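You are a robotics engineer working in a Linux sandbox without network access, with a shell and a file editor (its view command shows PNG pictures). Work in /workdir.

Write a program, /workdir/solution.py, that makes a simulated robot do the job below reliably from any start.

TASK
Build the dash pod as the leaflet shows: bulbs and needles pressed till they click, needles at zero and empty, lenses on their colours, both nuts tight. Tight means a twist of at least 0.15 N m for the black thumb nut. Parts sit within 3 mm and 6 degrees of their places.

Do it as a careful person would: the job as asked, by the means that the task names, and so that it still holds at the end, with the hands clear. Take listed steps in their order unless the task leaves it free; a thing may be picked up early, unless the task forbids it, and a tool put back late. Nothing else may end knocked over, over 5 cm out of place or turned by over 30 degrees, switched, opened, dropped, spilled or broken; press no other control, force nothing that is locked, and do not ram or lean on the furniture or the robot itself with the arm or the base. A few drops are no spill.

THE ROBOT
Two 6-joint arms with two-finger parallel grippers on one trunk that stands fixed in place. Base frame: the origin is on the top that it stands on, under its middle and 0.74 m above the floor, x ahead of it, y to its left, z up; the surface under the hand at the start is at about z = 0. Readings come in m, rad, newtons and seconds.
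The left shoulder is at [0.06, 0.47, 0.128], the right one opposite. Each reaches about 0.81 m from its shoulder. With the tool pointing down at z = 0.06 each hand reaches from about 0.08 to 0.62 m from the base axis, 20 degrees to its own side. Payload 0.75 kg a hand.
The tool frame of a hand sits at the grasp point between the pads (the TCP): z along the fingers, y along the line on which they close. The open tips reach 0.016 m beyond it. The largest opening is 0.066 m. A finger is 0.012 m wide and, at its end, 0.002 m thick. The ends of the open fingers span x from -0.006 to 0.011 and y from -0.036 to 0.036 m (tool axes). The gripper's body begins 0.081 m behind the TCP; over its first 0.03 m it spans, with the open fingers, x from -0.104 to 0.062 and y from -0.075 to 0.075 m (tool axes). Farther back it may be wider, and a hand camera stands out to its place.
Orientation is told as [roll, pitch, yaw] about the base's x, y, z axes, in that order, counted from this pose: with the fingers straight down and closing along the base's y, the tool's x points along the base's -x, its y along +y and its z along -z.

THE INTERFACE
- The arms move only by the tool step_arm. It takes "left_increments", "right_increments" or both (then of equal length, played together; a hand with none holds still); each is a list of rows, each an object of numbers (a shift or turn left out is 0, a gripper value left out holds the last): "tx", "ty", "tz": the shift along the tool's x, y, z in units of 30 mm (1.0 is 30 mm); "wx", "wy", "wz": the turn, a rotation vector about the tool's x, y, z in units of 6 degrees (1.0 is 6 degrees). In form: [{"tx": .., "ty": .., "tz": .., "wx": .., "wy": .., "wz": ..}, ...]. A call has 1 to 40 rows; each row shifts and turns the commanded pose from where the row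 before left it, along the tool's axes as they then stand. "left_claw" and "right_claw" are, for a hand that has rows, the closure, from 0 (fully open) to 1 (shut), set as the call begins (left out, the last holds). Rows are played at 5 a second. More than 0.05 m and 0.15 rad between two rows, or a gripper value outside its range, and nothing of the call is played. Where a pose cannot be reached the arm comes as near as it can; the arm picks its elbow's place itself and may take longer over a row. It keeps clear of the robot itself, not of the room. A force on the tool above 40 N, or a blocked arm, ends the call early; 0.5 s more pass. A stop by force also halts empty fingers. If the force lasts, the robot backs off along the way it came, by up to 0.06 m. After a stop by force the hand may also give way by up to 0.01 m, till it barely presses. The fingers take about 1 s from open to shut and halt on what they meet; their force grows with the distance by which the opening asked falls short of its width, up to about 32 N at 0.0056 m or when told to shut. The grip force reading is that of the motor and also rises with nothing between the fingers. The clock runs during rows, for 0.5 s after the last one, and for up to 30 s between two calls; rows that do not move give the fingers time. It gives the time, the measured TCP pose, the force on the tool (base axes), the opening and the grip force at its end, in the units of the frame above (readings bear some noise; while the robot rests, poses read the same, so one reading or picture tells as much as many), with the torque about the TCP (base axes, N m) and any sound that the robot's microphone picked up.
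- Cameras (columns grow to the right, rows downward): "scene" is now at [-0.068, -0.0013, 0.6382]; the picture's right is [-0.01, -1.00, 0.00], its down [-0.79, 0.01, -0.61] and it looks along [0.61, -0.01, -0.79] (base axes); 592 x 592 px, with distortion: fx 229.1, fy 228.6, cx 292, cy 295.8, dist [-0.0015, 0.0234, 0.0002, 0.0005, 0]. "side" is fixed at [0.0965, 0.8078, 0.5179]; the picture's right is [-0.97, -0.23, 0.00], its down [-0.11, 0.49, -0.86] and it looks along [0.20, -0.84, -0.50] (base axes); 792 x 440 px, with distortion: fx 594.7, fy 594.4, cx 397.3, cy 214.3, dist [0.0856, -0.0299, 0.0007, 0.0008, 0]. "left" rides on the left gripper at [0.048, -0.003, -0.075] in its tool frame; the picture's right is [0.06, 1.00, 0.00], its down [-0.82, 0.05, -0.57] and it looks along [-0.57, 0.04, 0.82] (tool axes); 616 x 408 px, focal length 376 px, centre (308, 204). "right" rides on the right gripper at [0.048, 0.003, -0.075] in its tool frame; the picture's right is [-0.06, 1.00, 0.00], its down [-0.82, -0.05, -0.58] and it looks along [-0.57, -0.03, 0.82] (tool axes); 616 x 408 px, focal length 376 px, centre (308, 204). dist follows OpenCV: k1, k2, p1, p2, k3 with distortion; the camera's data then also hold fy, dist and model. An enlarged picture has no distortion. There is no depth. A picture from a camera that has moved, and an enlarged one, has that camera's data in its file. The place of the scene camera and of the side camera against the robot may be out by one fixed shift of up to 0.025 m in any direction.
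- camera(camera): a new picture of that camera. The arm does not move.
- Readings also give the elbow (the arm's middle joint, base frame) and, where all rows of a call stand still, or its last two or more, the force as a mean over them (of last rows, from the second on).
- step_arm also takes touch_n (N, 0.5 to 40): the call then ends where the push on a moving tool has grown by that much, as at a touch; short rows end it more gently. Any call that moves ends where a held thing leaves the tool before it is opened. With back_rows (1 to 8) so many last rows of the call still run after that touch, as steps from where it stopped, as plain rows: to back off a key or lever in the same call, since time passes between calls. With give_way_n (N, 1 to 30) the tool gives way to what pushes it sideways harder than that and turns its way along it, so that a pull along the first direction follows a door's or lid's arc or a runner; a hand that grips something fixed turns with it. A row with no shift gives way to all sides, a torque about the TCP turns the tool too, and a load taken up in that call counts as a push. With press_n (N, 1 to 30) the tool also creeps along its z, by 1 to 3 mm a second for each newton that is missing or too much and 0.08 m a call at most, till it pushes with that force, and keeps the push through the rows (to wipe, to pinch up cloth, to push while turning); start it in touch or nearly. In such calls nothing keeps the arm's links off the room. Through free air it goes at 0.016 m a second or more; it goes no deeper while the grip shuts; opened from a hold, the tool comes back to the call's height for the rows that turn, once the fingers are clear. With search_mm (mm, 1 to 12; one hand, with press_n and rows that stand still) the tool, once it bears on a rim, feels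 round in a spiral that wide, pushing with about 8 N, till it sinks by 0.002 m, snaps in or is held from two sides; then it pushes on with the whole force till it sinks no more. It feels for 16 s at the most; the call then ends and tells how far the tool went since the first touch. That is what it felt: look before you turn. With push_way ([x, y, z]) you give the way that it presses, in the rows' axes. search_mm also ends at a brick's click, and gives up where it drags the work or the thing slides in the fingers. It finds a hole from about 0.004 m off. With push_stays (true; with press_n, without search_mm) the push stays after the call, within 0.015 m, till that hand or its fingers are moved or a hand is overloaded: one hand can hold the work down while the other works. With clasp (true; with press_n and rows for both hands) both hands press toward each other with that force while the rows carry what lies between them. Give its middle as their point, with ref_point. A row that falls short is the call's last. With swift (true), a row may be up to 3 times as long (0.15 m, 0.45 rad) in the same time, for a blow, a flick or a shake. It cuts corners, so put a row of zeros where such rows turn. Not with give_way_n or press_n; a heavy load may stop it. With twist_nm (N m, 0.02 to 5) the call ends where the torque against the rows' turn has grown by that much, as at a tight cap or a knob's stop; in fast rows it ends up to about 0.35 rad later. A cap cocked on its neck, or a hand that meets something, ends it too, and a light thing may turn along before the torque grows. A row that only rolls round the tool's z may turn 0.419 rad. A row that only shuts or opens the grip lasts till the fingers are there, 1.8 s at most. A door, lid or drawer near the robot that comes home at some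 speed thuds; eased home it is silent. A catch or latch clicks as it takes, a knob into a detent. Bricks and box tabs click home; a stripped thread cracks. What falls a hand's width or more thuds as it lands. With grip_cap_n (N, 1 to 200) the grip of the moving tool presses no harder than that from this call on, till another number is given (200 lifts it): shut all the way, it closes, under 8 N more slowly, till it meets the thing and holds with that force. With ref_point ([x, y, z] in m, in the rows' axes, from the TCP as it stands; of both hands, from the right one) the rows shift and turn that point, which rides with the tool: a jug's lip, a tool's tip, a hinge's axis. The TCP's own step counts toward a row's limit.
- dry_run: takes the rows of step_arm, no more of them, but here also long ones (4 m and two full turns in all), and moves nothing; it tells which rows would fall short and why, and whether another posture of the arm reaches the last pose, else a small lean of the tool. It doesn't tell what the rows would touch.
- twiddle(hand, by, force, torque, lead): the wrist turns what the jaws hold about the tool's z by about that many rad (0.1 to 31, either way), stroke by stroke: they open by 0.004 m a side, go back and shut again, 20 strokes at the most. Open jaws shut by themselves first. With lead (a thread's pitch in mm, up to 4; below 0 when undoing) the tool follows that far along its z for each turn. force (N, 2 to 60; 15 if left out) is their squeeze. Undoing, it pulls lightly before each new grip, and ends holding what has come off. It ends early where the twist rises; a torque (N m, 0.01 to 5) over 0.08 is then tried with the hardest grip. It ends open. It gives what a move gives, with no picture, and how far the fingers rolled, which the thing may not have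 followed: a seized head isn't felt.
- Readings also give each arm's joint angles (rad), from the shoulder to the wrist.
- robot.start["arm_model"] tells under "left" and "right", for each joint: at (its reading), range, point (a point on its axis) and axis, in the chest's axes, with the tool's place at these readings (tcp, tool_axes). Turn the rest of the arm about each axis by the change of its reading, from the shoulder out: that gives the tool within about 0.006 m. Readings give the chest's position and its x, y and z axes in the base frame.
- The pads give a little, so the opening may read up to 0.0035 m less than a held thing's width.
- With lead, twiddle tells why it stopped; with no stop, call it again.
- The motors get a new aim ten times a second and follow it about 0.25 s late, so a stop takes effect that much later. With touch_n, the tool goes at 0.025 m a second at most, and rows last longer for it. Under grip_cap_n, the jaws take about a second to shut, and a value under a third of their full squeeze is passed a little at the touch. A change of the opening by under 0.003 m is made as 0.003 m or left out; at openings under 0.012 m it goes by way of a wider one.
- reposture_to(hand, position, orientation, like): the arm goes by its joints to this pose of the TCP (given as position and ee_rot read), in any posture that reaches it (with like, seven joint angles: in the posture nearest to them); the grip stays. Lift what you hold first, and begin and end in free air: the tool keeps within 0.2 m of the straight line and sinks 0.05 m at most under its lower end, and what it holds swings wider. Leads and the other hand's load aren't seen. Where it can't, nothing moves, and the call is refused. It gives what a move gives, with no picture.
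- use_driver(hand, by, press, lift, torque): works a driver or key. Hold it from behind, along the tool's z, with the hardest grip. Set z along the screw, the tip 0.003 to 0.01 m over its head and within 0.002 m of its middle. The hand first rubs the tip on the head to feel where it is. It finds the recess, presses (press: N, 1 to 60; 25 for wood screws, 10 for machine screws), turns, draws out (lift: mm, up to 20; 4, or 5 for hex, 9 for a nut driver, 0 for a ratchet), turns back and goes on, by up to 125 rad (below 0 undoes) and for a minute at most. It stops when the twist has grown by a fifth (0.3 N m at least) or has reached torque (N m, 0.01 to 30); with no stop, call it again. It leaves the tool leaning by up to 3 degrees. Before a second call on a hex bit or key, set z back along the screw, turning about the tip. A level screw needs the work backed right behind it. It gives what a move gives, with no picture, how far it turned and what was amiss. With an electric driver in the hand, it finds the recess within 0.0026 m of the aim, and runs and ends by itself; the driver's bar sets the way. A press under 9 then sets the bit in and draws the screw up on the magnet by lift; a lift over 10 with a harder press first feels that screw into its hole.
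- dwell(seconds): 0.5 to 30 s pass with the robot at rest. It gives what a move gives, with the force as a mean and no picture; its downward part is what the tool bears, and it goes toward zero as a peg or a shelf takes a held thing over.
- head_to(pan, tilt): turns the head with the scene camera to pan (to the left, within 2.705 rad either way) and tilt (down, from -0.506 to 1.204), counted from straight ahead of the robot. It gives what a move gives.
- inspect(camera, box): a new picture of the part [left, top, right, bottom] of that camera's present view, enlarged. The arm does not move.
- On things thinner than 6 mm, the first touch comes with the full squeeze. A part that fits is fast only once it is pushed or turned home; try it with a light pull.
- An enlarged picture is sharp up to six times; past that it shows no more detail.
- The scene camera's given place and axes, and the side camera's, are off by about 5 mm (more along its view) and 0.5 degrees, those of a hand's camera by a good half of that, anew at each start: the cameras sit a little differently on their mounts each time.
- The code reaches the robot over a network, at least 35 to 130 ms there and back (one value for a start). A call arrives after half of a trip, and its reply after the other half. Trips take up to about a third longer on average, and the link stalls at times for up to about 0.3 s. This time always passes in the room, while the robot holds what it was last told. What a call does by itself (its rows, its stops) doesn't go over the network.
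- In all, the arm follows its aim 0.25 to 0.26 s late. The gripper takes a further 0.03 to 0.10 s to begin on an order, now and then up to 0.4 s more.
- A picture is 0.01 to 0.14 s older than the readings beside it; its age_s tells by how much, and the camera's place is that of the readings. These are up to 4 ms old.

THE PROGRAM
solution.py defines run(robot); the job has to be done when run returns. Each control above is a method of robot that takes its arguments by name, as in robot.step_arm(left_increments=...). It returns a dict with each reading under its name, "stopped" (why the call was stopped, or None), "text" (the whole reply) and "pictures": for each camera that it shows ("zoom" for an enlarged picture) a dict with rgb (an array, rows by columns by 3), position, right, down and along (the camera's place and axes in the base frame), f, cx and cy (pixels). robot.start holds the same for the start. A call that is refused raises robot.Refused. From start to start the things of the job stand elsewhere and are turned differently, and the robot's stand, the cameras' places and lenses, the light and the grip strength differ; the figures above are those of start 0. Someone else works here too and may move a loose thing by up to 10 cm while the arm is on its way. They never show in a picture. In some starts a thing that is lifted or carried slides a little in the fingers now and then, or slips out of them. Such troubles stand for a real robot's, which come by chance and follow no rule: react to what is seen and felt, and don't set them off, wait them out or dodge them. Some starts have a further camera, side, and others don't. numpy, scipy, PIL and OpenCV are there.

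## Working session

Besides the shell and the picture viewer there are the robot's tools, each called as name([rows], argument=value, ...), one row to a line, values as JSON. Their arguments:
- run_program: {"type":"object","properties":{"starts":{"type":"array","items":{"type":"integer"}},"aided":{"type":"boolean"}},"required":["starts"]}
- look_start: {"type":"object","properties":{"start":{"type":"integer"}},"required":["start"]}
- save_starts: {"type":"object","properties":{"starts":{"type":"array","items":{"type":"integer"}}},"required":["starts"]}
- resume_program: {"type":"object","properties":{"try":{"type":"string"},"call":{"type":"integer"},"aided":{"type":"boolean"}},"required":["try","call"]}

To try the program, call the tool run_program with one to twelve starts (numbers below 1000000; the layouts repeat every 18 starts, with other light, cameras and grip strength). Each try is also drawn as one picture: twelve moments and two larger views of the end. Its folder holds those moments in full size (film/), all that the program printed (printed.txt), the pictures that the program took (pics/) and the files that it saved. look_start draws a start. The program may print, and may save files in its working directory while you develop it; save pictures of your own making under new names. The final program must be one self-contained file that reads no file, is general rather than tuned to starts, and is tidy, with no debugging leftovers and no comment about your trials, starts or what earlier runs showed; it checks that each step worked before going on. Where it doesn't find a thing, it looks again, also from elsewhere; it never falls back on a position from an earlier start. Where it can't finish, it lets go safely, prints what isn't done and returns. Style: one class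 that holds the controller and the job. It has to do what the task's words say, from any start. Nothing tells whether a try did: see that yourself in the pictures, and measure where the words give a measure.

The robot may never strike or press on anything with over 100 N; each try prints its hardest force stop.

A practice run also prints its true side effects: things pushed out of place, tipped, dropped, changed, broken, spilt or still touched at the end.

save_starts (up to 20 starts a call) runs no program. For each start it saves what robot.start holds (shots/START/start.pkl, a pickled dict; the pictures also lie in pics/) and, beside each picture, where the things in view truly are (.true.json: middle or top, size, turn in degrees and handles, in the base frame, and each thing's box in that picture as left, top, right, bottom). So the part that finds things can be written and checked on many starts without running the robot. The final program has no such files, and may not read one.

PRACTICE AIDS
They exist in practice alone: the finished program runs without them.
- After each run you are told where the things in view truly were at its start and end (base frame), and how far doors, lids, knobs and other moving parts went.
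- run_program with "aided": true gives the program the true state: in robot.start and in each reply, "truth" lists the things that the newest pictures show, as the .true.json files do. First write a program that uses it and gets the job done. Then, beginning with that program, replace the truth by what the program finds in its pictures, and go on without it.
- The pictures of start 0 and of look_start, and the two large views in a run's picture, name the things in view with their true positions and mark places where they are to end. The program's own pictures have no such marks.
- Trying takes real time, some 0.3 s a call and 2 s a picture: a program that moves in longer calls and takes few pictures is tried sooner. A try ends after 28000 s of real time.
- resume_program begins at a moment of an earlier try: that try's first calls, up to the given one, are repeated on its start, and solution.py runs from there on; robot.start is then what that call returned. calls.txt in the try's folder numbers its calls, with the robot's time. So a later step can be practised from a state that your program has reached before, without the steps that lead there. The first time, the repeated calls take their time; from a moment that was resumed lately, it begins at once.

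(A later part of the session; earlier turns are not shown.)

```bash
cd /workdir && cat src/30_view.py src/35_room.py src/36_grasp.py
```

```text
# ---------------------------------------------------------------- pictures

# Corners of a finger in the tool frame, y counted from its pad outward.
FINGER = np.array([(8.4, -0.1, 15.9), (-1.7, -0.1, 15.9), (8.4, 1.55, 15.9), (-1.7, 1.55, 15.9),
                   (16.2, 4.0, -25), (-16.1, 4.0, -25), (16.2, 20.5, -25), (-16.1, 20.5, -25),
                   (28.0, 6.0, -45), (-25.0, 6.0, -45), (28.0, 26.0, -45), (-25.0, 26.0, -45),
                   (28.0, 6.0, -62), (-28.0, 6.0, -62), (28.0, 26.0, -62), (-28.0, 26.0, -62)])


def on_fingers(points, width):
    """Points given from a pad outward, on each of the two fingers."""
    return [(points + (0, width / 2, 0)) * (1, way, 1) for way in (1, -1)]


def finger_edges(width):
    """The edges by which the dark fingers stand out in the picture of their own hand's camera."""
    near, far, outer = FINGER[:3]
    lines = np.array([(outer + 0.55 * (FINGER[6] - outer), outer + 0.03 * (FINGER[6] - outer)),
                      (near + 0.1 * (far - near), near + 0.9 * (far - near)),
                      (far + 0.03 * (FINGER[5] - far), far + 0.7 * (FINGER[5] - far))])
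    return np.vstack([edge_points(line, None, contrast, 0.7)
                      for finger, contrast in zip(on_fingers(lines, width), (-1, 1)) for line in finger])


def given_pose(picture):
    axes = np.array([picture['right'], picture['down'], picture['along']]).T
    return frame(Rotation.from_matrix(axes).as_matrix(), np.array(picture['position']) * 1000)


def make_view(picture, pose, white=None):
    image = cv2.GaussianBlur(np.asarray(picture['rgb'], np.float32), (0, 0), 0.7)
    return Record(image=image, pose=pose, f=picture['f'], centre=np.array([picture['cx'], picture['cy']]) - 0.5,
                  covered=np.zeros(image.shape[:2], np.uint8), white=white)


def project(view, points):
    local = (points - view.pose[:3, 3]) @ view.pose[:3, :3]
    return view.centre + view.f * local[..., :2] / np.maximum(local[..., 2:], 1.0)


def cover_up(view, points, margin):
    """Marks the part of a view that is hidden by the solid with these corners."""
    hull = cv2.convexHull(np.clip(project(view, points), -9000, 9000).astype(np.int32))
    cv2.fillConvexPoly(view.covered, hull, 1)
    cv2.polylines(view.covered, [hull], True, 1, max(1, int(2 * margin)))


def sample(image, pixels):
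    flat = pixels.reshape(-1, 2).astype(np.float32)
    padded = np.vstack([flat, np.zeros((-len(flat) % 256, 2), np.float32)]).reshape(-1, 256, 2)
    values = cv2.remap(image, padded, None, cv2.INTER_LINEAR, borderMode=cv2.BORDER_REPLICATE)
    return values.reshape(-1, *image.shape[2:])[:len(flat)].reshape(pixels.shape[:-1] + image.shape[2:])


def in_picture(view, points):
    pixels, size = project(view, points), np.array(view.covered.shape[::-1])
    cell = np.clip(pixels, 0, size - 1).astype(np.int32)
    return np.all((pixels > 4) & (pixels < size - 5), -1) & (view.covered[cell[..., 1], cell[..., 0]] == 0)


def unhidden(view, points, heights):
    """Whether nothing on the height map stands between points and the camera."""
    rise = np.r_[np.arange(1.5, 20, 0.8), np.arange(20, 76, 2.0)]
    ray = view.pose[:3, 3] - points
    share = np.minimum(rise / np.maximum(ray[:, 2:], 1.0), 1.0)
    track = points[:, None] + ray[:, None] * share[..., None]
    return np.all(height_at(heights, track) < track[..., 2], 1)


def find_edges(view, edges, reach):
    """For points of a model: the nearby edge in the picture, its normal, and how clear it is."""
    pixels = project(view, edges[:, :3])
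    along = unit(project(view, edges[:, :3] + 0.1 * edges[:, 3:6]) - pixels)
    normal = np.c_[along[:, 1], -along[:, 0]]
    steps = np.arange(-reach - 1.5, reach + 1.6, 0.5)
    track = pixels[:, None] + normal[:, None] * steps[:, None]
    profile = sum(sample(view.image, track + k * along[:, None]) for k in (-1, 0, 1)) / 3
    slope = profile[:, 2:] - profile[:, :-2]
    strength = np.sqrt((slope ** 2).mean(2)) * (edges[:, 6:] * slope.sum(2) >= 0)
    before, here, after, steps = strength[:, :-2], strength[:, 1:-1], strength[:, 2:], steps[2:-2]
    score = ((here >= before) & (here > after)) * np.minimum(here, 12 + reach ** 2 / 8) * np.exp(-0.5 * (steps / (0.8 * reach)) ** 2)
    best = np.arange(len(edges)), score.argmax(1)
    peak = np.clip(0.5 * (before[best] - after[best]) / (before[best] - 2 * here[best] + after[best] - 1e-6), -1, 1)
    found = pixels + normal * (steps[best[1]] + 0.5 * peak)[:, None]
    return found, normal, np.clip((here[best] - 2.5) / 8, 0, 1) * (score[best] > 0)


def pixel_terms(view, points, normal, pivot):
    """How far points go along their normals in the picture when they are nudged about a pivot."""
    local = (points - view.pose[:3, 3]) @ view.pose[:3, :3]
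    slope = np.c_[normal, -(normal * local[:, :2]).sum(1) / local[:, 2]] * view.f / local[:, 2:] @ view.pose[:3, :3].T
    return np.c_[slope, np.cross(points - pivot, slope)]


def fit_camera(view, edges, heights, spread, reaches):
    """Moves a view's camera till known edges lie on the picture's.

    Returns the share of the edges that were met and the information that they give on its pose.
    """
    guess, prior = view.pose, np.linalg.inv(spread)
    for reach in reaches:
        shown = edges[in_picture(view, edges[:, :3])]
        shown = shown if heights is None else shown[unhidden(view, shown[:, :3], heights)]
        if len(shown) < 20:
            view.pose = guess
            return 0.0, None
        found, normal, clear = find_edges(view, shown, reach)
        for _ in range(3):
            miss = ((found - project(view, shown[:, :3])) * normal).sum(1)
            weight = clear / (1 + (miss / (0.25 * reach)) ** 2) ** 2
            terms = -pixel_terms(view, shown[:, :3], normal, view.pose[:3, 3])
            information = terms.T @ (terms * weight[:, None])
            pull = terms.T @ (weight * miss) + prior @ gap(view.pose, guess)
            view.pose = nudge(view.pose, np.linalg.solve(information + prior, pull))
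    return float((clear * (np.abs(miss) < 0.4 * reach)).mean()), information


def search_bench(view, reach, turn):
    """The shift and turn of the bench, from where a view expects it, that fits the picture best."""
    cell, span = 2.0, int(reach / 2.0)
    edges = BENCH_EDGES[(BENCH_EDGES[:, 6] != 0) & (np.abs(BENCH_EDGES[:, 1]) < 140)]
    x, y = np.meshgrid(*[np.arange(-span - 110, span + 111) * cell] * 2, indexing='ij')
    plane = np.stack([x, y, np.full(x.shape, WALL_TOP)], -1)
    blurred = cv2.GaussianBlur(view.image.mean(2), (0, 0), 0.4 * cell * view.f / np.linalg.norm(view.pose[:3, 3]))
    slopes = np.array(np.gradient(sample(blurred, project(view, plane))))
    slopes = (slopes / (np.linalg.norm(slopes, axis=0) + 5) * in_picture(view, plane)).astype(np.float32)
    windows = np.lib.stride_tricks.sliding_window_view(slopes, (2 * span + 1,) * 2, axis=(1, 2))
    eye, best = view.pose[:3, 3], (-np.inf, None)
    for angle in np.arange(-turn, turn + 1e-6, 0.025):
        for scale in (0.94, 0.97, 1.0, 1.03, 1.06):
            points = carry(spin('z', angle), edges[:, :3])
            points = eye + (points - eye) * (eye[2] - WALL_TOP) / (eye[2] - points[:, 2:])
            cells = np.clip(np.rint(points[:, :2] * scale / cell).astype(int) + 110, 0, 220)
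            normals = (carry(spin('z', angle + np.pi / 2), unit(edges[:, 3:6])) * edges[:, 6:]).astype(np.float32)
            score = sum(normal[0] * windows[0, i, j] + normal[1] * windows[1, i, j]
                        for normal, (i, j) in zip(normals, cells))
            if score.max() > best[0]:
                place = np.r_[(np.array(np.unravel_index(score.argmax(), score.shape)) - span) * cell, WALL_TOP]
                best = score.max(), shift(*eye + (place - eye) / scale) @ shift(z=-WALL_TOP) @ spin('z', angle)
    return best[1]


# ---------------------------------------------------------------- room for the hand

MARGINS = (1, 2, 3, 5, 8, 12)


def box_skin(low, high, spacing):
    """Points over the surface of a box."""
    axes = [np.linspace(a, b, int(np.ceil((b - a) / spacing)) + 1) for a, b in zip(low, high)]
    grid = np.stack(np.meshgrid(*axes), -1).reshape(-1, 3)
    return grid[np.any((grid == low) | (grid == high), 1)]


def finger_skin(levels, spacing):
    """Points round a finger at these distances along it."""
    corners, rings = FINGER.reshape(-1, 4, 3)[::-1], []
    for z in levels:
        x1, y0, x0, y1 = [np.interp(z, corners[:, 0, 2], corners[:, i, j]) for i, j in ((0, 0), (0, 1), (3, 0), (3, 1))]
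        skin = box_skin((x0, y0, z), (x1, y1, z), spacing)
        rings.append(skin[np.any((skin[:, :2] == (x0, y0)) | (skin[:, :2] == (x1, y1)), 1)])
    return np.vstack(rings)


FINGER_END = finger_skin([15.9, 13, 10, 6, 2, -3, -8, -14, -20, -27], 5.0)
FINGER_ROOT = finger_skin([-36, -46, -62, -80], 18.0)
HAND_BODY = np.vstack([box_skin((-34, -75, -112), (34, 75, -81), 20), box_skin((34, -14, -95), (62, 14, -70), 28),
                       box_skin((-104, -26, -140), (-34, 26, -92), 20), box_skin((-34, -30, -235), (34, 30, -112), 34)])


def widen(heights):
    """The height map with everything on it grown sideways by each of the margins."""
    kernels = [np.ones((3, 3), np.uint8), cv2.getStructuringElement(cv2.MORPH_CROSS, (3, 3))]
    grown = {}
    for margin in range(1, MARGINS[-1] + 1):
        heights = cv2.dilate(heights, kernels[margin % 2])
        if margin in MARGINS:
            grown[margin] = heights
    return grown


def headroom(heights, tools, points):
    """How high the lowest of these points of a tool stays over a height map."""
    points = carry(tools.astype(np.float32), points.astype(np.float32))
    return (points[..., 2] - height_at(heights, points)).min(-1)


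def bulk(width):
    return np.vstack([HAND_BODY, *on_fingers(FINGER_ROOT, width)])


def room(grown, tools, width):
    """The margin (mm) that a hand keeps from all things at each of these poses; 0 where it has none."""
    margins = np.zeros(len(tools))
    fingers = np.vstack(on_fingers(FINGER_END, width))
    alive = np.flatnonzero(headroom(grown[1], tools, fingers) > 0.5)
    alive = alive[headroom(grown[8], tools[alive], bulk(width)) > 4]
    for margin in MARGINS[:-1]:
        alive = alive[headroom(grown[margin], tools[alive], fingers) > 0.5]
        margins[alive] = margin
    return margins


def aloft(grown, tools, width, load=np.zeros((0, 3))):
    """How high a hand and its load stay over everything near them."""
    points = np.vstack([bulk(width), *on_fingers(FINGER_END[::3], width), load])
    return headroom(grown[12], tools, points)


# ---------------------------------------------------------------- grasps

TIP, PAD_MIDDLE, PLAY = 15.9, 3.4, 3.0
TURNS = np.radians(np.arange(0, 360, 15))
FINE_TURNS = np.radians(np.arange(0, 360, 3))
LEANS = np.radians([0, 180] + [lean * way for lean in (10, 20, 30, 38, 45, 52, 70, 90, 110, 128, 142, 160) for way in (1, -1)])
LEAN_LIMITS = np.radians([-52, 39])
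PROBES = np.array([(along, across, 0.0) for along, across in [(0, 0)] * 4 + [
    (1.4, 0), (-1.4, 0), (0, 1.2), (0, -1.2), (2.8, 0), (-2.8, 0), (0, 0), (4.2, 0), (-4.2, 0)]])
PAD = shift(PAD_MIDDLE, 0.0, TIP - 3)


def opening(width):
    """How wide the fingers stand before they take something this wide, and after they let it go."""
    return min(66.0, max(width + 2 * PLAY, 14.0))


def by_ends(grasps):
    """Whether the fingers close along a part's axis."""
    return np.abs(grasps[..., 2, 1]) > 0.7


def grasp_table(kind):
    """Tool poses in a part's frame, by turn about its axis and by variant, and how poorly each holds it."""
    low, high = kind.band
    heights = np.linspace(low + 2.5, high - 2.5, 3 if high - low < 15 else 4)
    lean, height, depth = (values.ravel() for values in np.meshgrid(LEANS, heights, (1.5, 4.5), indexing='ij'))
    across = np.where((lean == 0) & (kind.name == 'nut'), 0.0, PAD_MIDDLE)
    variants = shift(z=height) @ spin('y', lean) @ DOWN @ shift(-across, 0.0, depth - TIP)
    line = carry(inverse(variants), np.linspace((0, 0, low), (0, 0, high), int(2 * (high - low))))
    back = TIP - line[..., 2]
    touch = 0.5 * ((back > 0) & (back < 12) & (np.abs(line[..., 0] - PAD_MIDDLE) < 5 + 0.2 * back)).sum(1)
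    costs = np.where(touch >= 4, 12 / np.maximum(touch, 1), np.inf) + 0.1 * (4.5 - depth)
    if kind.round:
        way, across, depth = (values.ravel() for values in np.meshgrid((1, -1), (-3, 0, 3), (2.5, 4.5)))
        ends = shift(z=kind.length / 2) @ spin('x', way * np.pi / 2) @ shift(across - PAD_MIDDLE, 0.0, depth - TIP)
        variants, costs = np.vstack([variants, ends]), np.r_[costs, 3 + 0.5 * np.abs(across) - 0.4 * depth]
    grasps = shift(*kind.pivot) @ spin('z', TURNS)[:, None] @ variants
    costs = np.tile(costs, (len(TURNS), 1))
    if kind.name == 'cover':
        costs[np.abs(np.cos(TURNS)) > 0.01] = np.inf
        costs[:, np.cos(lean) < 0] = np.inf
    fingers = np.vstack([finger for width in (opening(kind.width), kind.width + 1) for finger in on_fingers(FINGER_END[::2], width)])
    for piece in kind.pieces:
        if piece.corners[:, 0].max() > kind.width / 2 + 1 and piece.corners[:, 2].max() < 31:
            for turn in range(len(TURNS)):
                alive = np.flatnonzero(np.isfinite(costs[turn]))
                gaps = outside(piece.planes, carry(grasps[turn, alive], fingers)).min(1, initial=9.0)
                costs[turn, alive] += np.where(gaps > 1.0, 1.5 / np.maximum(gaps, 1.0), np.inf)
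    return grasps, costs


def lean_of(grasps):
    """The angle, about the line on which the fingers close, between a tool and a part's axis."""
    return np.arctan2(grasps[..., 2, 0], -grasps[..., 2, 2]) * ~by_ends(grasps)


def level(kind, pose):
    """A round part's pose, turned about its own axis till its y axis lies level."""
    return pose @ spin('z', kind.round * np.arctan2(pose[2, 1], pose[2, 0]))


def pinched(kind, grip):
    """How a part ends in the hand, once the fingers have squared and centred it."""
    ends = by_ends(inverse(grip))
    middle = shift(*kind.pivot, kind.length / 2 if ends else np.mean(kind.band))
    pose = grip @ middle
    line = pose[:3, 0 if kind.name == 'cover' else 2]
    turn = np.cross(line, unit(line * ((0, 1, 0) if ends or kind.name == 'cover' else (1, 0, 1))))
    return nudge(pose, np.r_[0, -pose[1, 3], 0, turn]) @ inverse(middle)


def raised(tool, height):
    """A tool's pose drawn up by a height, along the faces of its fingers."""
    return shift(*height * unit(np.array([0, 0, 1.0]) - tool[2, 1] * tool[:3, 1])) @ tool
```

```bash
cd /workdir && cat src/37_parts.py src/60_plan.py
```

```text
# ---------------------------------------------------------------- the parts

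def turned(profile, x=0.0, y=0.0):
    """Corners of a round solid with this profile of radii and heights."""
    return np.vstack([np.c_[ring(x, y, radius, 40)[:-1], np.full(40, z)] for radius, z in profile])


def outside(planes, points):
    """About how far points lie outside a convex solid."""
    return (points @ planes[:, :3].T + planes[:, 3]).max(-1)


def pierced(planes, points, rays):
    """How far along their rays points enter a convex solid, and how far along they leave it."""
    rate = rays @ planes[:, :3].T
    far = -(points @ planes[:, :3].T + planes[:, 3]) / np.where(np.abs(rate) < 1e-9, 1e-9, rate)
    return np.where(rate <= -1e-9, far, -np.inf).max(-1), np.where(rate > -1e-9, far, np.inf).min(-1)


def solid(corners, colour, spacing):
    """A convex piece: its planes, its edges with the normals on either side, and dots on its faces."""
    hull, edges = ConvexHull(corners), []
    normals = hull.equations[:, :3]
    for i, (triangle, neighbours) in enumerate(zip(hull.simplices, hull.neighbors)):
        for k, j in enumerate(neighbours):
            if i < j and normals[i] @ normals[j] < 0.9999:
                rows = edge_points(corners[np.delete(triangle, k)], None, 0, spacing)
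                edges.append(np.c_[rows, np.tile(np.r_[normals[i], normals[j], normals[i] @ normals[j] < 0.8], (len(rows), 1))])
    triangles = corners[hull.simplices]
    areas = np.cumsum(np.linalg.norm(np.cross(*np.moveaxis(triangles[:, 1:] - triangles[:, :1], 1, 0)), axis=1) / 2)
    faces = np.searchsorted(areas, np.arange(0, areas[-1], 2 * spacing ** 2))
    shares = np.random.default_rng(0).dirichlet(np.ones(3), len(faces))
    return Record(corners=corners, planes=np.unique(hull.equations.round(6), axis=0), edges=np.vstack(edges), volume=hull.volume,
                  dots=np.c_[(triangles[faces] * shares[..., None]).sum(1), normals[faces]], colour=colour)


def printed(edges, up=1):
    """Edges that lie on a part's top face, or on its bottom face."""
    return np.c_[edges[:, :6], up * edges[:, 6], np.tile((0, 0, up, 0, 0, up, 1), (len(edges), 1))]


def spot(outline, z, colour):
    """A patch of colour on a part's top face, or at a height of zero on its bottom face."""
    return Record(corners=np.c_[outline, np.full(len(outline), z)], colour=colour, up=1 if z else -1)


def attitudes(leans, count, rolls=(0,)):
    """Ways for a part to lie: with its axis at these angles to the vertical, toward so many sides."""
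    return [spin('z', heading) @ spin('y', np.radians(lean)) @ spin('z', np.radians(roll))
            for lean in leans for roll in rolls for heading in np.arange(count) * 2 * np.pi / count]


def make_kind(name, shapes, marks, spacing, **facts):
    """A kind of part, with its origin in the middle of its underside.

    width, band and pivot: how wide it is where it is pinched, between which heights, and round which axis.
    mouth and clear: how far above its seat it has to find its way in, and is clear of what it goes over.
    """
    pieces = [solid(corners, colour, spacing) for corners, colour in shapes]
    corners = np.vstack([piece.corners for piece in pieces])
    kind = Record(name=name, spacing=spacing, pieces=pieces, edges=np.vstack([piece.edges for piece in pieces] + marks),
                  skin=np.vstack([corners[::3]] + [piece.dots[::6, :3] for piece in pieces]),
                  mass=np.average([piece.corners.mean(0) for piece in pieces], 0, [piece.volume for piece in pieces]),
                  middle=(corners.min(0) + corners.max(0)) / 2, size=np.ptp(corners, axis=0).max(), length=corners[:, 2].max(),
                  **{'pivot': (0.0, 0.0), 'round': False, 'clicks': False, 'clear': facts['mouth'],
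                     'sway': 0.1, 'spots': [], 'even': False, **facts})
    kind.grasps, kind.grasp_costs = grasp_table(kind)
    return kind


def bulb_kind():
    shapes = [(turned([(3, 0), (4, 1), (4, 7)]), 'metal'), (turned([(5.85, 7), (5.85, 16)]), 'white'),
              (turned([(5.75, 16), (5.75, 19), (5.07, 21.8), (3.5, 23.5), (0.3, 24.4)]), 'yellow')]
    return make_kind('bulb', shapes, [], 1.2, width=11.7, band=(7, 18), mouth=7.0, round=True, clicks=True,
                     colours=('yellow', 'white'), rests=attitudes((0, 180), 1) + attitudes((55, 90, 125), 16))


def lens_kind(colour):
    shapes = [(turned([(10.5, 0), (10.5, 28), (9, 30.5)]), colour)]
    marks = [printed(circle_points(0, 0, 0, 8.3, -1, 30), -1)]
    return make_kind(colour + ' lens', shapes, marks, 1.8, width=21.0, band=(2, 28), mouth=8.0, clear=26.0, round=True,
                     spots=[spot(ring(0, 0, 7.5), 0, 'hole')], colours=(colour,), even=True,
                     rests=attitudes((0, 180), 1) + attitudes((65, 90, 115), 16))


def gauge_kind(name, radius, colour, ticks, word):
    shapes = [(turned([(radius - 0.15, 0), (radius - 0.15, 23.2)]), colour),
              (turned([(radius - 2.1, 23.2), (radius - 2.1, 23.7)]), 'white'),
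              (turned([(2, 23.7), (2, 29), (1.5, 29.5)]), 'brass'),
              (prism(box(radius - 1, radius + 6, -3.8, 3.8), 0, 8.1), 'black')]
    marks = [printed(circle_points(0, 0, 23.7, radius - 2.1, 1, 60))]
    for tick in np.radians(ticks):
        line = carry(spin('z', tick), np.c_[box(radius - 5.2, radius - 2.6, -0.4, 0.4), np.full(5, 23.7)])
        marks += [printed(edge_points(line[i:i + 2], None, -1, 0.8)) for i in (0, 2)]
    return make_kind(name, shapes, marks, radius / 10, width=2.0 * radius, band=(1, 23), mouth=7.0, clear=12.0,
                     spots=[spot(word, 23.7, 'print')], colours=('white',),
                     rests=attitudes((0, 180), 1) + attitudes((22, 90), 12))


def needle_kind(name, length, colour):
    blade = np.array([(5, -2.06), (length, -0.75), (length, 0.75), (5, 2.06)])
    shapes = [(turned([(6.5, 0), (6.5, 9), (5.5, 10)]), colour), (prism(blade, 2, 4.6), colour)]
    marks = [printed(circle_points(0, 0, 0, 2.3, -1, 14), -1)]
    return make_kind(name, shapes, marks, 1.0, width=13.0, band=(0, 9), mouth=6.0, clicks=True,
                     spots=[spot(ring(0, 0, 2.0), 0, 'bore')], colours=(colour,),
                     rests=attitudes((0, 180), 60) + attitudes((90,), 16, (75, -75)))


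def nut_kind():
    shapes = [(turned([(9.4, 0), (9.4, 3)]), 'black'), (turned([(11.4, 3), (11.9, 3.6), (11.9, 13.2), (11.2, 14)]), 'black')]
    marks = [printed(circle_points(0, 0, 0, 4.35, 0, 24), -1), printed(circle_points(0, 0, 13.9, 4.35, 0, 24))]
    return make_kind('nut', shapes, marks, 1.5, width=24.0, band=(3.5, 13), mouth=2.0, round=True, sway=0.03,
                     colours=('black',), even=True, rests=attitudes((0, 180), 1) + attitudes((35, 90, 145), 12))


def cover_kind():
    shapes = [(prism(pod_outline(0.3), 0, 27.2), 'black'), (prism(box(60.3, 65.7, -54.7, 54.7), 27.2, 43.7), 'black')]
    shapes += [(turned([(9.2, 0), (9.2, 27.3)], x, y), 'black') for x, y in STUDS]
    marks = [printed(circle_points(x, y, 27.3, 4.7, 0, 16)) for x, y in STUDS]
    marks += [printed(edge_points(pod_outline(3.0), 27.2, 1, 4.0))]
    return make_kind('cover', shapes, marks, 4.0, width=6.0, band=(30, 43), mouth=36.0, pivot=(63.0, 0.0), sway=0.003,
                     spots=[spot(pod_outline(4.0), 27.2, 'glass')], colours=('black',), rests=attitudes((0,), 60))


def parts_list():
    """The parts in the order of the leaflet, each with the pose in which it has to end."""
    bulb, nut = bulb_kind(), nut_kind()
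    seats = [(bulb, shift(*SOCKETS[i], SOCKET_TOP - 7)) for i in (3, 4, 2, 1, 0)]
    seats += [(lens_kind(colour), shift(*place, POD_FLOOR)) for colour, place in zip(LENS_COLOURS, SOCKETS)][::-1]
    fuel, speed = (shift(x, y, POD_FLOOR) @ spin('z', notch) for x, y, _, notch in RINGS)
    seats += [(gauge_kind('fuel gauge', 20, 'pale', (20, 160), box(-5.5, 5.5, -12, -8.3)), fuel),
              (gauge_kind('speedometer', 30, 'brass', range(-225, 46, 45), box(-8.5, 8.5, 12.7, 18.6)), speed),
              (needle_kind('short needle', 16, 'orange'), fuel @ shift(z=24.0) @ spin('z', np.radians(160))),
              (needle_kind('long needle', 26, 'red'), speed @ shift(z=24.0) @ spin('z', np.radians(45))),
              (cover_kind(), shift(z=WALL_TOP))]
    seats += [(nut, shift(x, y, EAR_TOP)) for x, y in STUDS]
    return [Record(kind=kind, seat=seat, pose=None, grip=None, width=kind.width, done=False, clicked=False) for kind, seat in seats]


def paint_part(heights, kind, pose):
    """Raises a height map to the top of a part."""
    for piece in kind.pieces:
        corners = carry(pose, piece.corners)
        low = np.clip(np.floor(corners[:, :2].min(0) - MAP_CORNER).astype(int), 0, MAP_SHAPE)
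        high = np.clip(np.ceil(corners[:, :2].max(0) - MAP_CORNER).astype(int) + 1, 0, MAP_SHAPE)
        cells = np.mgrid[low[0]:high[0], low[1]:high[1]].reshape(2, -1)
        floor = carry(inverse(pose), np.c_[cells.T + MAP_CORNER, np.zeros(cells.shape[1])])
        enter, leave = pierced(piece.planes - (0, 0, 0, 0.2), floor, pose[None, 2, :3])
        heights[tuple(cells)] = np.maximum(heights[tuple(cells)], np.where(enter < leave, leave, 0))


def shown_edges(view, kind, pose, heights):
    """The edges of a part that a view shows, in the bench frame."""
    edges = kind.edges
    rays = unit(carry(inverse(pose), view.pose[None, :3, 3]) - edges[:, :3])
    first, second = (rays * edges[:, 7:10]).sum(1) > 0, (rays * edges[:, 10:13]).sum(1) > 0
    shown = np.flatnonzero((first != second) | (first & (edges[:, 13] > 0)))
    for piece in kind.pieces:
        enter, leave = pierced(piece.planes + (0, 0, 0, 0.12), edges[shown, :3], rays[shown])
        shown = shown[np.maximum(enter, 0) >= leave]
    edges = np.c_[carry(pose, edges[shown, :3]), edges[shown, 3:6] @ pose[:3, :3].T, edges[shown, 6]]
    edges = edges[in_picture(view, edges[:, :3])]
    return edges if heights is None else edges[unhidden(view, edges[:, :3] + (0, 0, 1.0), heights)]


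def fit_part(views, kind, pose, heights, spread, reaches, step=np.zeros(6)):
    """Moves a part, from a step beside a pose on, till its edges lie on those of some views.

    Gives the pose, the length of edge in sight and the share of it that was met: in all, and in the last view.
    """
    to_middle = shift(*kind.middle)
    guess = pose @ to_middle
    middle, prior = nudge(guess, step), np.linalg.inv(spread)
    for reach in reaches:
        sets, met, seen = [], np.zeros(len(views)), np.full(len(views), 1e-6)
        for i, view in enumerate(views):
            edges = shown_edges(view, kind, middle @ inverse(to_middle), heights)
            pixels = max(1.5, reach * view.f / np.linalg.norm(middle[:3, 3] - view.pose[:3, 3]))
            if len(edges) >= 12:
                runs = np.linalg.norm(np.cross(edges[:, 3:6], unit(edges[:, :3] - view.pose[:3, 3])), axis=1)
                sets.append((i, carry(inverse(middle), edges[:, :3]), runs, pixels, *find_edges(view, edges, pixels)))
        for _ in range(3):
            information, pull = prior, prior @ gap(middle, guess)
            for i, local, runs, pixels, found, normal, clear in sets:
                points = carry(middle, local)
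                miss = ((found - project(views[i], points)) * normal).sum(1)
                weight = 0.6 * runs / kind.spacing * clear / (1 + (miss / (0.3 * pixels)) ** 2) ** 2
                terms = pixel_terms(views[i], points, normal, middle[:3, 3])
                information, pull = information + terms.T @ (terms * weight[:, None]), pull + terms.T @ (weight * miss)
                met[i], seen[i] = (runs * clear * (np.abs(miss) < 0.5 * pixels)).sum(), runs.sum()
            middle = nudge(middle, np.linalg.solve(information, pull))
    miss = gap(guess, middle)
    return Record(pose=middle @ inverse(to_middle), seen=seen.sum(), share=met.sum() / seen.sum(), last=met[-1] / seen[-1],
                  surprise=np.sqrt(miss @ prior @ miss))


def spread_along(axes, shifts, turns):
    """The covariance of a pose that is uncertain by so much along and about the axes of another."""
    both = np.kron(np.eye(2), axes[:3, :3])
    return both @ np.diag(np.r_[shifts, turns] ** 2) @ both.T


    # ------------------------------------------------------------ planning

    def remap(self, without=None):
        """Draws the height map anew, with every part that lies somewhere but one."""
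        self.heights = self.ground.copy()
        for part in self.parts:
            if part.pose is not None and part is not without:
                paint_part(self.heights, part.kind, part.pose)
        self.grown = widen(self.heights)

    def stance_costs(self, tools, width):
        """How ill each of these tool poses suits each arm; infinite where it cannot get there."""
        q = np.array([joints_for(arm, np.array([tools, shift(z=45.0) @ tools])) for arm in self.arms])
        slack = np.nan_to_num(np.minimum(q - JOINT_LOW, JOINT_HIGH - q).min((1, 3)))
        costs = np.where(slack > 0.05, 0.2 / np.maximum(slack, 0.05), np.inf) + 4 * (1 + tools[:, 2, 2])
        alive = np.isfinite(costs).any(0)
        margin = room(self.grown, tools[alive], width)
        costs[:, alive] += np.where(margin > 0, 3 / np.maximum(margin, 1), np.inf)
        return costs

    def grasp_costs(self, kind, pose, wanted=True):
        """The cost of each grasp of a part at a pose: by arm, turn and variant."""
        tools = pose @ kind.grasps
        roll = np.abs(tools[..., 2, 1])
        alive = np.isfinite(kind.grasp_costs) & (tools[..., 2, 2] < -0.5) & (roll < 0.5) & wanted
        costs = np.full((2, *alive.shape), np.inf)
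        for chosen, width in ((alive & ~by_ends(kind.grasps), kind.width), (alive & by_ends(kind.grasps), kind.length)):
            costs[:, chosen] = self.stance_costs(tools[chosen], opening(width)) + (kind.grasp_costs / 2 + 6 * roll)[chosen]
        return costs

    def onward_costs(self, part):
        """What each grasp costs from there on: at the part's seat, or else by way of a new grasp."""
        kind, lean = part.kind, np.abs(lean_of(part.kind.grasps))
        costs = self.grasp_costs(kind, part.seat, (lean < 0.01) | (kind.name != 'nut'))
        costs = costs.min(1, keepdims=True) if kind.round else costs
        blade_down = ('needle' in kind.name) & (kind.grasps[..., 0, 2] > -0.55)
        return np.minimum(costs, np.select([by_ends(kind.grasps), lean < 0.95, blade_down, lean < 2.5], [80, 20, 60, 40], 60))

    def best_grasp(self, part, pose, onward, wanted=True):
        """The arm and the grasp with which to take a part up from a pose, and what they cost."""
        costs = self.grasp_costs(part.kind, pose, wanted) + onward + self.dice.uniform(0, self.unrest, part.kind.grasp_costs.shape)
        side, turn, variant = np.unravel_index(costs.argmin(), costs.shape)
        return self.arms[side], part.kind.grasps[turn, variant], costs.min()

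    def best_seat(self, arm, part):
        """The seat of a part, turned so as to suit the hand that holds it; None if that cannot get it there."""
        seats = part.seat @ spin('z', TURNS if part.kind.round else TURNS[:1])
        tools = seats @ inverse(part.grip)
        costs = np.array([self.stance_costs(shift(z=height) @ tools, opening(part.width))[self.arms.index(arm)] + 3 * height
                          for height in (0.0, 1.5)]).min(0)
        if np.isfinite(costs).any() and (part.kind.name != 'nut' or tools[0, 2, 2] < -0.995):
            return seats[costs.argmin()]
        return None

    def stations(self, part, lean):
        """Tool poses of a given lean in which the held part rests on a free piece of the board."""
        attitude = spin('y', np.clip(lean, *LEAN_LIMITS)) @ DOWN @ inverse(PAD)
        skin = carry(part.grip, part.kind.skin)
        fingers = carry(attitude, np.vstack(on_fingers(FINGER, 0.0)))
        low = min(carry(attitude, skin)[:, 2].min(), fingers[:, 2].min() - 0.8)
        x, y, turn = self.dice.uniform((-118, -325, 0), (90, 325, 2 * np.pi), (2500, 3)).T
        tools = shift(x, y, BOARD_TOP - low) @ spin('z', turn) @ attitude
        under = carry(tools, skin[::4])
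        free = (height_at(self.grown[12], under).max(1) == BOARD_TOP) & (height_at(self.heights, under).min(1) == BOARD_TOP)
        return tools[free & ((x < -60) | (np.abs(y) > 130))]

    def best_station(self, arm, part):
        """Where a hand can put its part down for a better grasp, and the lean it then swings to, if any."""
        kind, side = part.kind, self.arms.index(arm)
        leans = wrap(lean_of(inverse(part.grip)) - np.radians([0, 90, -90, 180])) * ~by_ends(inverse(part.grip))
        excess = np.abs(leans - np.clip(leans, *LEAN_LIMITS))
        attitude = (excess + (0.5 if kind.name == 'bulb' else -0.1, 0, 0, 0.1)).argmin()
        tools = self.stations(part, leans[attitude])
        costs = self.stance_costs(tools, opening(part.width))[side]
        if attitude in (1, 2) and excess[0] > 0.15:
            swing = PAD @ spin('y', LEAN_LIMITS[attitude - 1] - np.clip(leans[attitude], *LEAN_LIMITS)) @ inverse(PAD)
            costs += 2 * self.stance_costs(shift(z=3.0) @ tools @ swing, opening(part.width))[side]
            if np.isfinite(costs).any():
                return tools[costs.argmin()], True
        near = np.argsort(costs + np.linalg.norm(tools[:, :2, 3] - part.seat[:2, 3], axis=1) / 60)[:12]
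        near, onward = near[np.isfinite(costs[near])], self.onward_costs(part)
        if not len(near):
            raise Trouble('there is no place to put the %s down' % kind.name)
        totals = [costs[i] + self.best_grasp(part, level(kind, tools[i] @ part.grip), onward)[2] for i in near]
        return tools[near[np.argmin(totals)]], False
```

```bash
cd /workdir && cat src/50_ctrl.py
```

```text
# ---------------------------------------------------------------- the controller

class Trouble(Exception):
    """A step went wrong in a way that calls for a fresh look and another try."""


class DashPodBuilder:
    def __init__(self, robot):
        self.robot = robot
        self.arms = [Record(name=name, side=side, base=shift(-330.0), mount=None, white=None, held=None, aim=None, aim_q=None,
                            errors=np.zeros(30), doubt=np.diag(ERROR_SPREAD ** 2), seen_at=None,
                            lag=LAG_GUESS.copy(), lag_doubt=np.diag(LAG_SPREAD ** 2))
                     for name, side in (('left', 1), ('right', -1))]
        self.ground = self.heights = BENCH_HEIGHTS
        self.grown = widen(self.heights)
        self.scene, self.leaflet, self.heard = None, None, ''
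        self.dice, self.unrest, self.moves = np.random.default_rng(0), 0.0, 0
        self.parts = parts_list()
        self.take_in(robot.start)
        for arm in self.arms:
            arm.aim, arm.aim_q = arm.reading, arm.q
            arm.mount = inverse(arm.reading) @ given_pose(robot.start['pictures'][arm.name])

    # ------------------------------------------------------------ moving

    def take_in(self, reply):
        """Keeps the readings of a reply."""
        self.reply = reply
        self.heard += reply.get('heard') or ''
        for arm in self.arms:
            turn = Rotation.from_euler('xyz', reply[arm.name + '_ee_rot']).as_matrix()
            arm.reading = frame(turn, np.array(reply[arm.name + '_position']) * 1000) @ DOWN
            q = np.delete(reply[arm.name + '_joint angles'], 2)
            scale = np.array([10, 10, 10, 1000, 1000, 1000])
            terms, miss = jacobian(arm.side, q) * scale[:, None], gap(forward(arm.side, q), arm.reading) * scale
            arm.q = q + np.linalg.solve(terms.T @ terms + 1e6 * np.eye(6), terms.T @ miss)
            arm.width = reply[arm.name + '_width'] * 1000
            arm.torque = np.array(reply[arm.name + '_ft_torque'])
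            arm.force = np.array(reply.get(arm.name + '_mean force') or reply[arm.name + '_ft_force'])

    @staticmethod
    def tool(arm):
        return true_pose(arm, arm.q)

    def play(self, arm, aims, **options):
        """Gives the joints these aims, one for each row; long steps get rows in between."""
        postures = [arm.aim_q]
        for q in aims:
            step = gap(forward(arm.side, postures[-1]), forward(arm.side, q))
            only_roll = np.array_equal(q[:5], postures[-1][:5])
            count = int(max(np.linalg.norm(step[:3]) / 44, np.linalg.norm(step[3:]) / (0.4 if only_roll else 0.135))) + 1
            postures += [*np.linspace(postures[-1], q, count + 1)[1:-1], q]
        for first in range(1, len(postures), 40):
            rows = []
            for q in postures[first:first + 40]:
                step = gap(np.eye(4), inverse(arm.aim) @ forward(arm.side, q))
                step = np.r_[step[:3].round(1), step[3:].round(3)] * (q is not arm.aim_q)
                arm.aim, arm.aim_q = arm.aim @ nudge(np.eye(4), step), q
                values = np.r_[step[:3] / 30, step[3:] / np.radians(6)]
                rows.append(dict(zip(('tx', 'ty', 'tz', 'wx', 'wy', 'wz'), values.tolist())))
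            self.take_in(self.robot.step_arm(**{arm.name + '_increments': rows}, **options))
            if self.reply['stopped'] or any('out of reach' in key for key in self.reply):
                why = self.reply['stopped'] or 'out of reach'
                arm.aim, arm.aim_q = arm.reading, arm.q
                if 'now the measured one' not in why:
                    self.take_in(self.robot.reposture_to(hand=arm.name, position=self.reply[arm.name + '_position'],
                                                         orientation=self.reply[arm.name + '_ee_rot'],
                                                         like=self.reply[arm.name + '_joint angles']))
                raise Trouble('the %s arm was stopped: %s' % (arm.name, why))

    def follow(self, arm, path, rest=1, free=True):
        """Leads the joints through postures, each joint with its aim ahead by what it lags."""
        way, last, aims = np.zeros(6), arm.q, []
        for q in path:
            before, way = way, np.where(np.abs(q - last) > 0.0002, np.sign(q - last), way)
            lag = lag_terms(arm.side, q, way) @ arm.lag
            if not aims:
                aims.append(last + lag)
            aims.append(q + lag)
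            moved, last = q - last, q
        start = arm.q
        self.play(arm, aims + aims[-1:] * rest)
        self.learn_lag(arm, start, way, free & (np.abs(moved) > 0.0004) & ((arm.q - start) * way > 0.002))

    def learn_lag(self, arm, start, way, sliding):
        """Brings the lag figures up to date from the joints that slid till the end of a move."""
        if sliding.any():
            drift = 0.002 ** 2 * min(1.0, np.abs(arm.q - start).max() / 0.3 + 0.05)
            arm.lag_doubt[[1, 2], [1, 2]] += drift
            terms = lag_terms(arm.side, arm.q, way)[sliding]
            scatter = jacobian(arm.side, arm.q) / np.array([0.6, 0.6, 0.6, 0.004, 0.004, 0.004])[:, None]
            noise = np.linalg.inv(scatter.T @ scatter + np.eye(6) / 0.01 ** 2) + np.eye(6) * 0.0008 ** 2
            surprise = (arm.aim_q - arm.q)[sliding] - terms @ arm.lag
            arm.lag, arm.lag_doubt = kalman(arm.lag, arm.lag_doubt, terms, surprise, noise[np.ix_(sliding, sliding)])

    def glide(self, arm, goal, pace=8.0, free=True):
        """Takes the fingertips along a straight line, by up to `pace` mm in a row."""
        start = self.tool(arm) @ PAD
        step = gap(start, goal @ PAD)
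        count = int(max(np.linalg.norm(step[:3]), 100 * np.linalg.norm(step[3:])) / pace) + 1
        shares = np.arange(1, count + 1) / count
        path = joints_for(arm, np.array([nudge(start, step * share) for share in shares]) @ inverse(PAD))
        if not in_range(path, -0.05).all():
            raise Trouble('the %s arm cannot go straight to its goal' % arm.name)
        self.follow(arm, path, free=free)

    def roll(self, arm, angle, pace, rest=1):
        """Turns the hand about its own axis, clockwise as the arm sees it, by `pace` rad in a row."""
        angles = np.linspace(0, -arm.side * angle, int(abs(angle) / pace) + 2)[1:]
        aims = [arm.aim_q + (0, 0, 0, 0, 0, turn) for turn in angles]
        self.play(arm, aims + aims[-1:] * rest)

    def dip(self, arm, goal, heights):
        """Leads the tool through these heights over a pose."""
        path = joints_for(arm, shift(z=np.array(heights, float)) @ goal)
        if not in_range(path, -0.05).all():
            raise Trouble('the %s arm cannot reach its goal' % arm.name)
        self.follow(arm, path, free=False)

    def settle(self, arm, goal, tolerance, point=PAD, tries=6):
        """Lowers the tool to a goal, each time with a better aim, till a point that rides on it is near enough."""
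        bias = np.zeros(3)
        for attempt in range(tries):
            self.dip(arm, shift(*bias) @ goal, (6, 6, 4, 2, 0) if attempt else (4, 2, 0))
            miss = gap(self.tool(arm) @ point, goal @ point)[:3]
            self.note('settle', miss, bias, arm.force)
            if np.linalg.norm(miss / tolerance) < 1 + 0.15 * attempt:
                break
            bias += np.clip(0.6 * miss, -1.5, 1.5)
        return bias

    def route(self, arm, start, goal):
        """Postures from one to another on an arc that is high enough to clear everything."""
        load = carry(arm.held.grip, arm.held.kind.skin) if arm.held else np.zeros((0, 3))
        time = np.linspace(0, 1, 161)
        share = np.clip((time - 0.12) / 0.76, 0, 1)
        for lift in (0.0, 0.06, 0.12, 0.2, 0.32, 0.5):
            path = start + (goal - start) * (share ** 2 * (3 - 2 * share))[:, None]
            path[:, 1] -= lift * np.sqrt(np.abs(np.sin(np.pi * time)))
            tools = true_pose(arm, path)
            step = np.abs(gap(tools[:-1], tools[1:]))
            pace = np.maximum(np.linalg.norm(step[:, :3], axis=1) / 36, np.linalg.norm(step[:, 3:], axis=1) / 0.12)
            rows = np.r_[0, np.cumsum(np.maximum(pace, np.abs(np.diff(path, axis=0)).max(1) / 0.14))]
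            checks = np.unique(np.searchsorted(rows, np.r_[np.arange(0, rows[-1], 0.3), rows[-1]]))
            height = aloft(self.grown, tools[checks], arm.width, load)
            ends = np.minimum(height[0] + 8 * rows[checks], height[-1] + 8 * (rows[-1] - rows[checks]))
            if np.all(height >= np.minimum(ends - 2, 18)) and in_range(path, -0.05).all():
                count = int(np.ceil(rows[-1])) + 2
                ease = np.cumsum(np.r_[0.5, np.ones(count - 2), 0.5]) / (count - 1) * rows[-1]
                return np.stack([np.interp(ease, rows, joint) for joint in path.T], -1)
        return None

    def travel(self, arm, goal):
        """Takes an arm through free air to a posture; the other arm gets out of its way first."""
        for other in self.arms:
            if other is not arm and not self.parked(other):
                self.park(other)
        self.swing(arm, goal)

    def swing(self, arm, goal):
        path = self.route(arm, arm.q, goal)
        if path is None:
            raise Trouble('the %s arm has no free way' % arm.name)
        self.follow(arm, path, rest=2)

    @staticmethod
    def parked(arm):
        return np.abs(arm.q - PARK)[:3].max() < 0.15

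    def park(self, arm):
        if not self.parked(arm):
            self.swing(arm, PARK)

    def jaws(self, arm, width, rows=None, **options):
        rows = rows or 2 + int(abs(width - arm.width) / 14)
        self.play(arm, [arm.aim_q] * rows, **{arm.name + '_claw': float(np.clip(1 - width / 66, 0, 1))}, **options)

    # ------------------------------------------------------------ looking

    def snap(self, camera, box=None):
        if box is None:
            return self.robot.camera(camera=camera)['pictures'][camera]
        return self.robot.inspect(camera=camera, box=[float(edge) for edge in box])['pictures']['zoom']

    def hand_view(self, arm, picture, q):
        tool = true_pose(arm, q)
        view = make_view(picture, tool @ arm.mount, arm.white)
        for finger in on_fingers(FINGER, arm.width):
            cover_up(view, carry(tool, finger), view.f / 100)
        return view

    def camera_terms(self, arm, q):
        """How the pose of a hand's camera changes with each error of its arm."""
        camera, small = true_pose(arm, q) @ arm.mount, 1e-3 * ERROR_SPREAD + 1e-9
        moved = np.array([true_pose(arm, q, arm.errors + change) @ arm.mount for change in np.diag(small)])
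        return camera, gap(camera, moved).T / small

    def forget_posture(self, arm, q):
        """What was left over in the last posture holds the less, the farther the arm has gone."""
        keep = 0.0 if arm.seen_at is None else np.exp(-np.linalg.norm(q - arm.seen_at) / 0.6)
        fade = np.r_[np.ones(24), np.full(6, keep)]
        arm.errors = arm.errors * fade
        arm.doubt = arm.doubt * np.outer(fade, fade) + np.diag(ERROR_SPREAD ** 2 * (1 - fade ** 2))
        arm.seen_at = q

    def learn_errors(self, arm, q, camera, information):
        self.forget_posture(arm, q)
        expected, terms = self.camera_terms(arm, q)
        noise = np.linalg.inv(information + np.diag([1e-4] * 3 + [10.0] * 3)) + np.diag([0.05] * 3 + [2e-4] * 3) ** 2
        arm.errors, arm.doubt = kalman(arm.errors, arm.doubt, terms, gap(expected, camera), noise)

    def locate(self, arm, picture, q):
        """Corrects the model of an arm by the edges of the bench in a picture from its hand."""
        self.forget_posture(arm, q)
        view = self.hand_view(arm, picture, q)
        expected, terms = self.camera_terms(arm, q)
        doubt = np.sqrt(np.diag(terms @ arm.doubt @ terms.T))
        prior, reaches = np.diag(np.r_[1 + 2 * doubt[:3], 0.004 + 2 * doubt[3:]]) ** 2, (7, 5, 3, 2, 2)
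        if doubt[:3].max() > 1.5:
            found = search_bench(view, min(90, 20 + 4 * doubt[:3].max()), min(0.15, 3 * doubt[5]))
            view.pose, reaches = inverse(found) @ expected, (9, 7, 5, 4, 3, 2, 2)
            prior = prior + np.diag([15] * 3 + [0.05] * 3) ** 2
        view.share, information = fit_camera(view, BENCH_EDGES, self.heights, prior, reaches)
        view.sighting = (q, view.pose, information) if view.share > 0.4 else None
        self.note(arm, view, expected)
        if view.sighting:
            self.learn_errors(arm, *view.sighting)
        view.pose = true_pose(arm, q) @ arm.mount
        return view

    def note(self, *a): pass

    def look(self, arm):
        return self.locate(arm, self.snap(arm.name), arm.q)

    def lookouts(self, arm, target, distance, count=3000):
        """Postures, and their tool poses, from which a hand's camera faces a point."""
        dice = np.random.default_rng(0).uniform(size=(3, count))
        cameras = (shift(*target) @ spin('z', 2 * np.pi * dice[0]) @ spin('x', np.pi - (2 * dice[1] - 0.75) * 0.85)
                   @ shift(z=-distance * (1 + 0.25 * dice[2])))
        tools = cameras @ inverse(arm.mount)
        q = joints_for(arm, tools)
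        good = in_range(q, 0.15) & (np.abs(q[:, 3]) < 2.2) & (tools[:, 2, 2] < -0.6)
        return q[good], tools[good]

    def calibrate(self, arm):
        """Learns where a hand's camera sits, and the errors of its arm, from views of the pod."""
        self.jaws(arm, 66)
        arm.doubt = np.diag(ERROR_SPREAD ** 2)
        q, tools = self.lookouts(arm, (0, 0, POD_FLOOR), 210)
        q = q[aloft(self.grown, tools, 66) > 55]
        chosen = [q[np.abs(q[:, 3:] - (0, 1.3, 1.0)).sum(1).argmin()]]
        for _ in range(6):
            apart = np.linalg.norm((q[:, None] - np.array(chosen)) * (3, 2, 2, 1.5, 1.5, 0.7), axis=2)
            chosen.append(q[apart.min(1).argmax()])
        shots = []
        for goal in sorted(chosen, key=lambda posture: posture[5]):
            self.travel(arm, goal)
            self.play(arm, [arm.aim_q] * 2)
            shots.append((self.snap(arm.name), arm.q))
        view = make_view(dict(shots[0][0], rgb=np.mean([picture['rgb'] for picture, _ in shots], 0)), arm.mount)
        prior = np.diag([6, 6, 6, 0.004, 0.004, 0.004]) ** 2
        share, _ = fit_camera(view, finger_edges(arm.width), None, prior, (36, 24, 16, 10, 6, 3, 2, 2))
        arm.mount = view.pose
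        views = [self.locate(arm, *shot) for shot in shots]
        views = [view if view.sighting else self.locate(arm, *shot) for view, shot in zip(views, shots)]
        views = [view for view in views if view.sighting]
        if share < 0.5 or len(views) < 4:
            raise Trouble('the %s hand could not be calibrated' % arm.name)
        arm.doubt = np.diag(ERROR_SPREAD ** 2)
        for view in views:
            self.learn_errors(arm, *view.sighting)
        arm.white = np.median([floor_colour(view) for view in views], 0)

    def scene_view(self, low, high):
        """An enlarged picture from the head of the part of the bench between two corners."""
        corners = np.array([(x, y, z) for x in (low[0], high[0]) for y in (low[1], high[1]) for z in (0, 50)])
        pixels = project(self.scene, corners)
        middle, half = (pixels.min(0) + pixels.max(0)) / 2, np.ptp(pixels, axis=0).max() / 2
        limit = np.array(self.scene.covered.shape[::-1])
        middle = np.clip(middle, half, limit - half)
        return make_view(self.snap('scene', np.r_[middle - half, middle + half]), self.scene.pose, self.scene.white)

    def hide_arms(self, view):
        """Leaves out of a view from the head what the arms hide."""
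        for arm in self.arms:
            for points in (HAND_BODY, *on_fingers(FINGER, arm.width)):
                cover_up(view, carry(self.tool(arm), points), 3)
            joints = carry(arm.base, np.array([link[:3, 3] for link in links(arm.side, arm.q)]))
            for a, b in zip(joints[1:4], joints[2:5]):
                cover_up(view, np.vstack([end + box_skin((-40,) * 3, (40,) * 3, 80) for end in (a, b)]), 3)
        return view

    def overview(self, pose):
        """A sharp view from the head of what lies round a pose."""
        view = self.hide_arms(self.scene_view(pose[:2, 3] - 135, pose[:2, 3] + 135))
        fit_camera(view, BENCH_EDGES, self.heights, np.diag([0.3] * 3 + [0.0003] * 3) ** 2, (3, 2))
        return view

    def panorama(self):
        """One sharp picture from the head of the whole work area, pieced together from enlarged ones."""
        zoom, tile, size = 5.5, 106, np.array(self.scene.covered.shape[::-1])
        pixels = project(self.scene, prism(WORK_AREA, 0, 40))
        low, high = np.clip(pixels.min(0), 0, size - tile), np.clip(pixels.max(0), tile, size)
        centre, shape = zoom * (self.scene.centre - low), tuple((zoom * (high - low)).astype(int).tolist())
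        image = np.zeros((*shape[::-1], 3), np.uint8)
        lefts, tops = (np.linspace(a, b - tile, int(np.ceil((b - a - 4) / (tile - 4)))) for a, b in zip(low, high))
        for left in lefts:
            for top in tops:
                picture = self.snap('scene', (left, top, left + tile, top + tile))
                scale = zoom * self.scene.f / picture['f']
                offset = centre - scale * (np.array([picture['cx'], picture['cy']]) - 0.5)
                cv2.warpAffine(np.asarray(picture['rgb'], np.uint8), np.c_[scale * np.eye(2), offset], shape, image,
                               borderMode=cv2.BORDER_TRANSPARENT)
        whole = {'rgb': image, 'f': zoom * self.scene.f, 'cx': centre[0] + 0.5, 'cy': centre[1] + 0.5}
        view = self.hide_arms(make_view(whole, self.scene.pose, self.scene.white))
        view.covered |= cv2.dilate(np.uint8(image.max(2) == 0), np.ones((7, 7), np.uint8))
        prior = np.diag([4.0] * 3 + [0.004] * 3) ** 2
        view.share, _ = fit_camera(view, BENCH_EDGES, self.heights, prior, (9, 5, 3, 2, 2))
        self.scene.pose = view.pose
        return view

    def find_bench(self):
        """Finds the bench with the head's camera and makes it the frame of everything."""
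        picture = self.snap('scene')
        given = given_pose(picture)
        self.scene = make_view(picture, shift(x=-320.0) @ given)
        view = self.scene_view((-200, -260), (200, 260))
        self.scene.pose = inverse(search_bench(view, 170, 0.2)) @ view.pose
        for half, spread in ((360, 20.0), (150, 8.0)):
            view = self.scene_view((-140, -half), (140, half))
            prior = np.diag([spread] * 3 + [spread / 1000] * 3) ** 2
            share, _ = fit_camera(view, BENCH_EDGES, self.heights, prior, (9, 7, 5, 3, 2, 2))
            self.scene.pose = view.pose
        if share < 0.3:
            raise Trouble('the pod is not to be seen')
        base = self.scene.pose @ inverse(given)
        middle = inverse(base)[:3, 3]
        for arm in self.arms:
            arm.base = spin('z', np.arctan2(base[1, 0], base[0, 0])) @ shift(-middle[0], -middle[1])
        self.scene.white = floor_colour(view)
        self.leaflet = find_leaflet(self.scene_view((130, -340), (240, 340)))
        self.ground = surroundings(self.arms[0].base, self.leaflet)
        self.remap()

    def lost(self):
        """The parts whose place is not known, the largest first."""
        held = [id(arm.held) for arm in self.arms]
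        return sorted((part for part in self.parts if part.pose is None and id(part) not in held), key=lambda part: -part.kind.size)

    def search(self, view, in_pod):
        """Looks for the lost parts in a view, beside the pod or also in it."""
        for kind in {part.kind.name: part.kind for part in self.lost()}.values():
            rest = Record(**dict(vars(view), covered=view.covered.copy()))
            hide_fixtures(rest, self.arms[0].base, self.leaflet)
            hide_pod(rest, kind, in_pod)
            for part in self.parts:
                if part.pose is not None:
                    hide_part(rest, part.kind, part.pose)
            wanted = [part for part in self.lost() if part.kind is kind]
            for part, fit in zip(wanted, seek(rest, kind, self.heights, len(wanted))):
                part.pose = fit.pose
                self.note('found', part, rest, fit)

    def survey(self):
        """Finds out anew where all the loose parts lie."""
        for arm in self.arms:
            self.park(arm)
        view = self.panorama()
        if view.share < 0.25:
            self.find_bench()
            view, self.arms[0].white, self.arms[1].white = self.panorama(), None, None
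        for part in self.parts:
            part.pose = part.pose if part.done or part.clicked else None
        self.remap()
        part = self.next_part()
        if part.pose is None and part.grip is not None:
            part.pose = self.fit_seat([view], part)
        self.search(view, False)
        self.search(view, True)
        self.remap()

    def hunt(self, part):
        """Looks for a part that the head does not see with the cameras of the hands."""
        for x, y in LOOKOUTS:
            arm = self.arms[y < 0]
            q, tools = self.lookouts(arm, (x, y, BOARD_TOP), 230)
            free = aloft(self.grown, tools, arm.width) > 60
            if part.pose is None and free.any():
                self.travel(arm, q[free][(tools[free] @ arm.mount)[:, 2, 2].argmin()])
                view = self.look(arm)
                self.search(view, False)
                self.search(view, True)
                self.remap()
        if part.pose is None:
            raise Trouble('the %s is nowhere to be seen' % part.kind.name)
```

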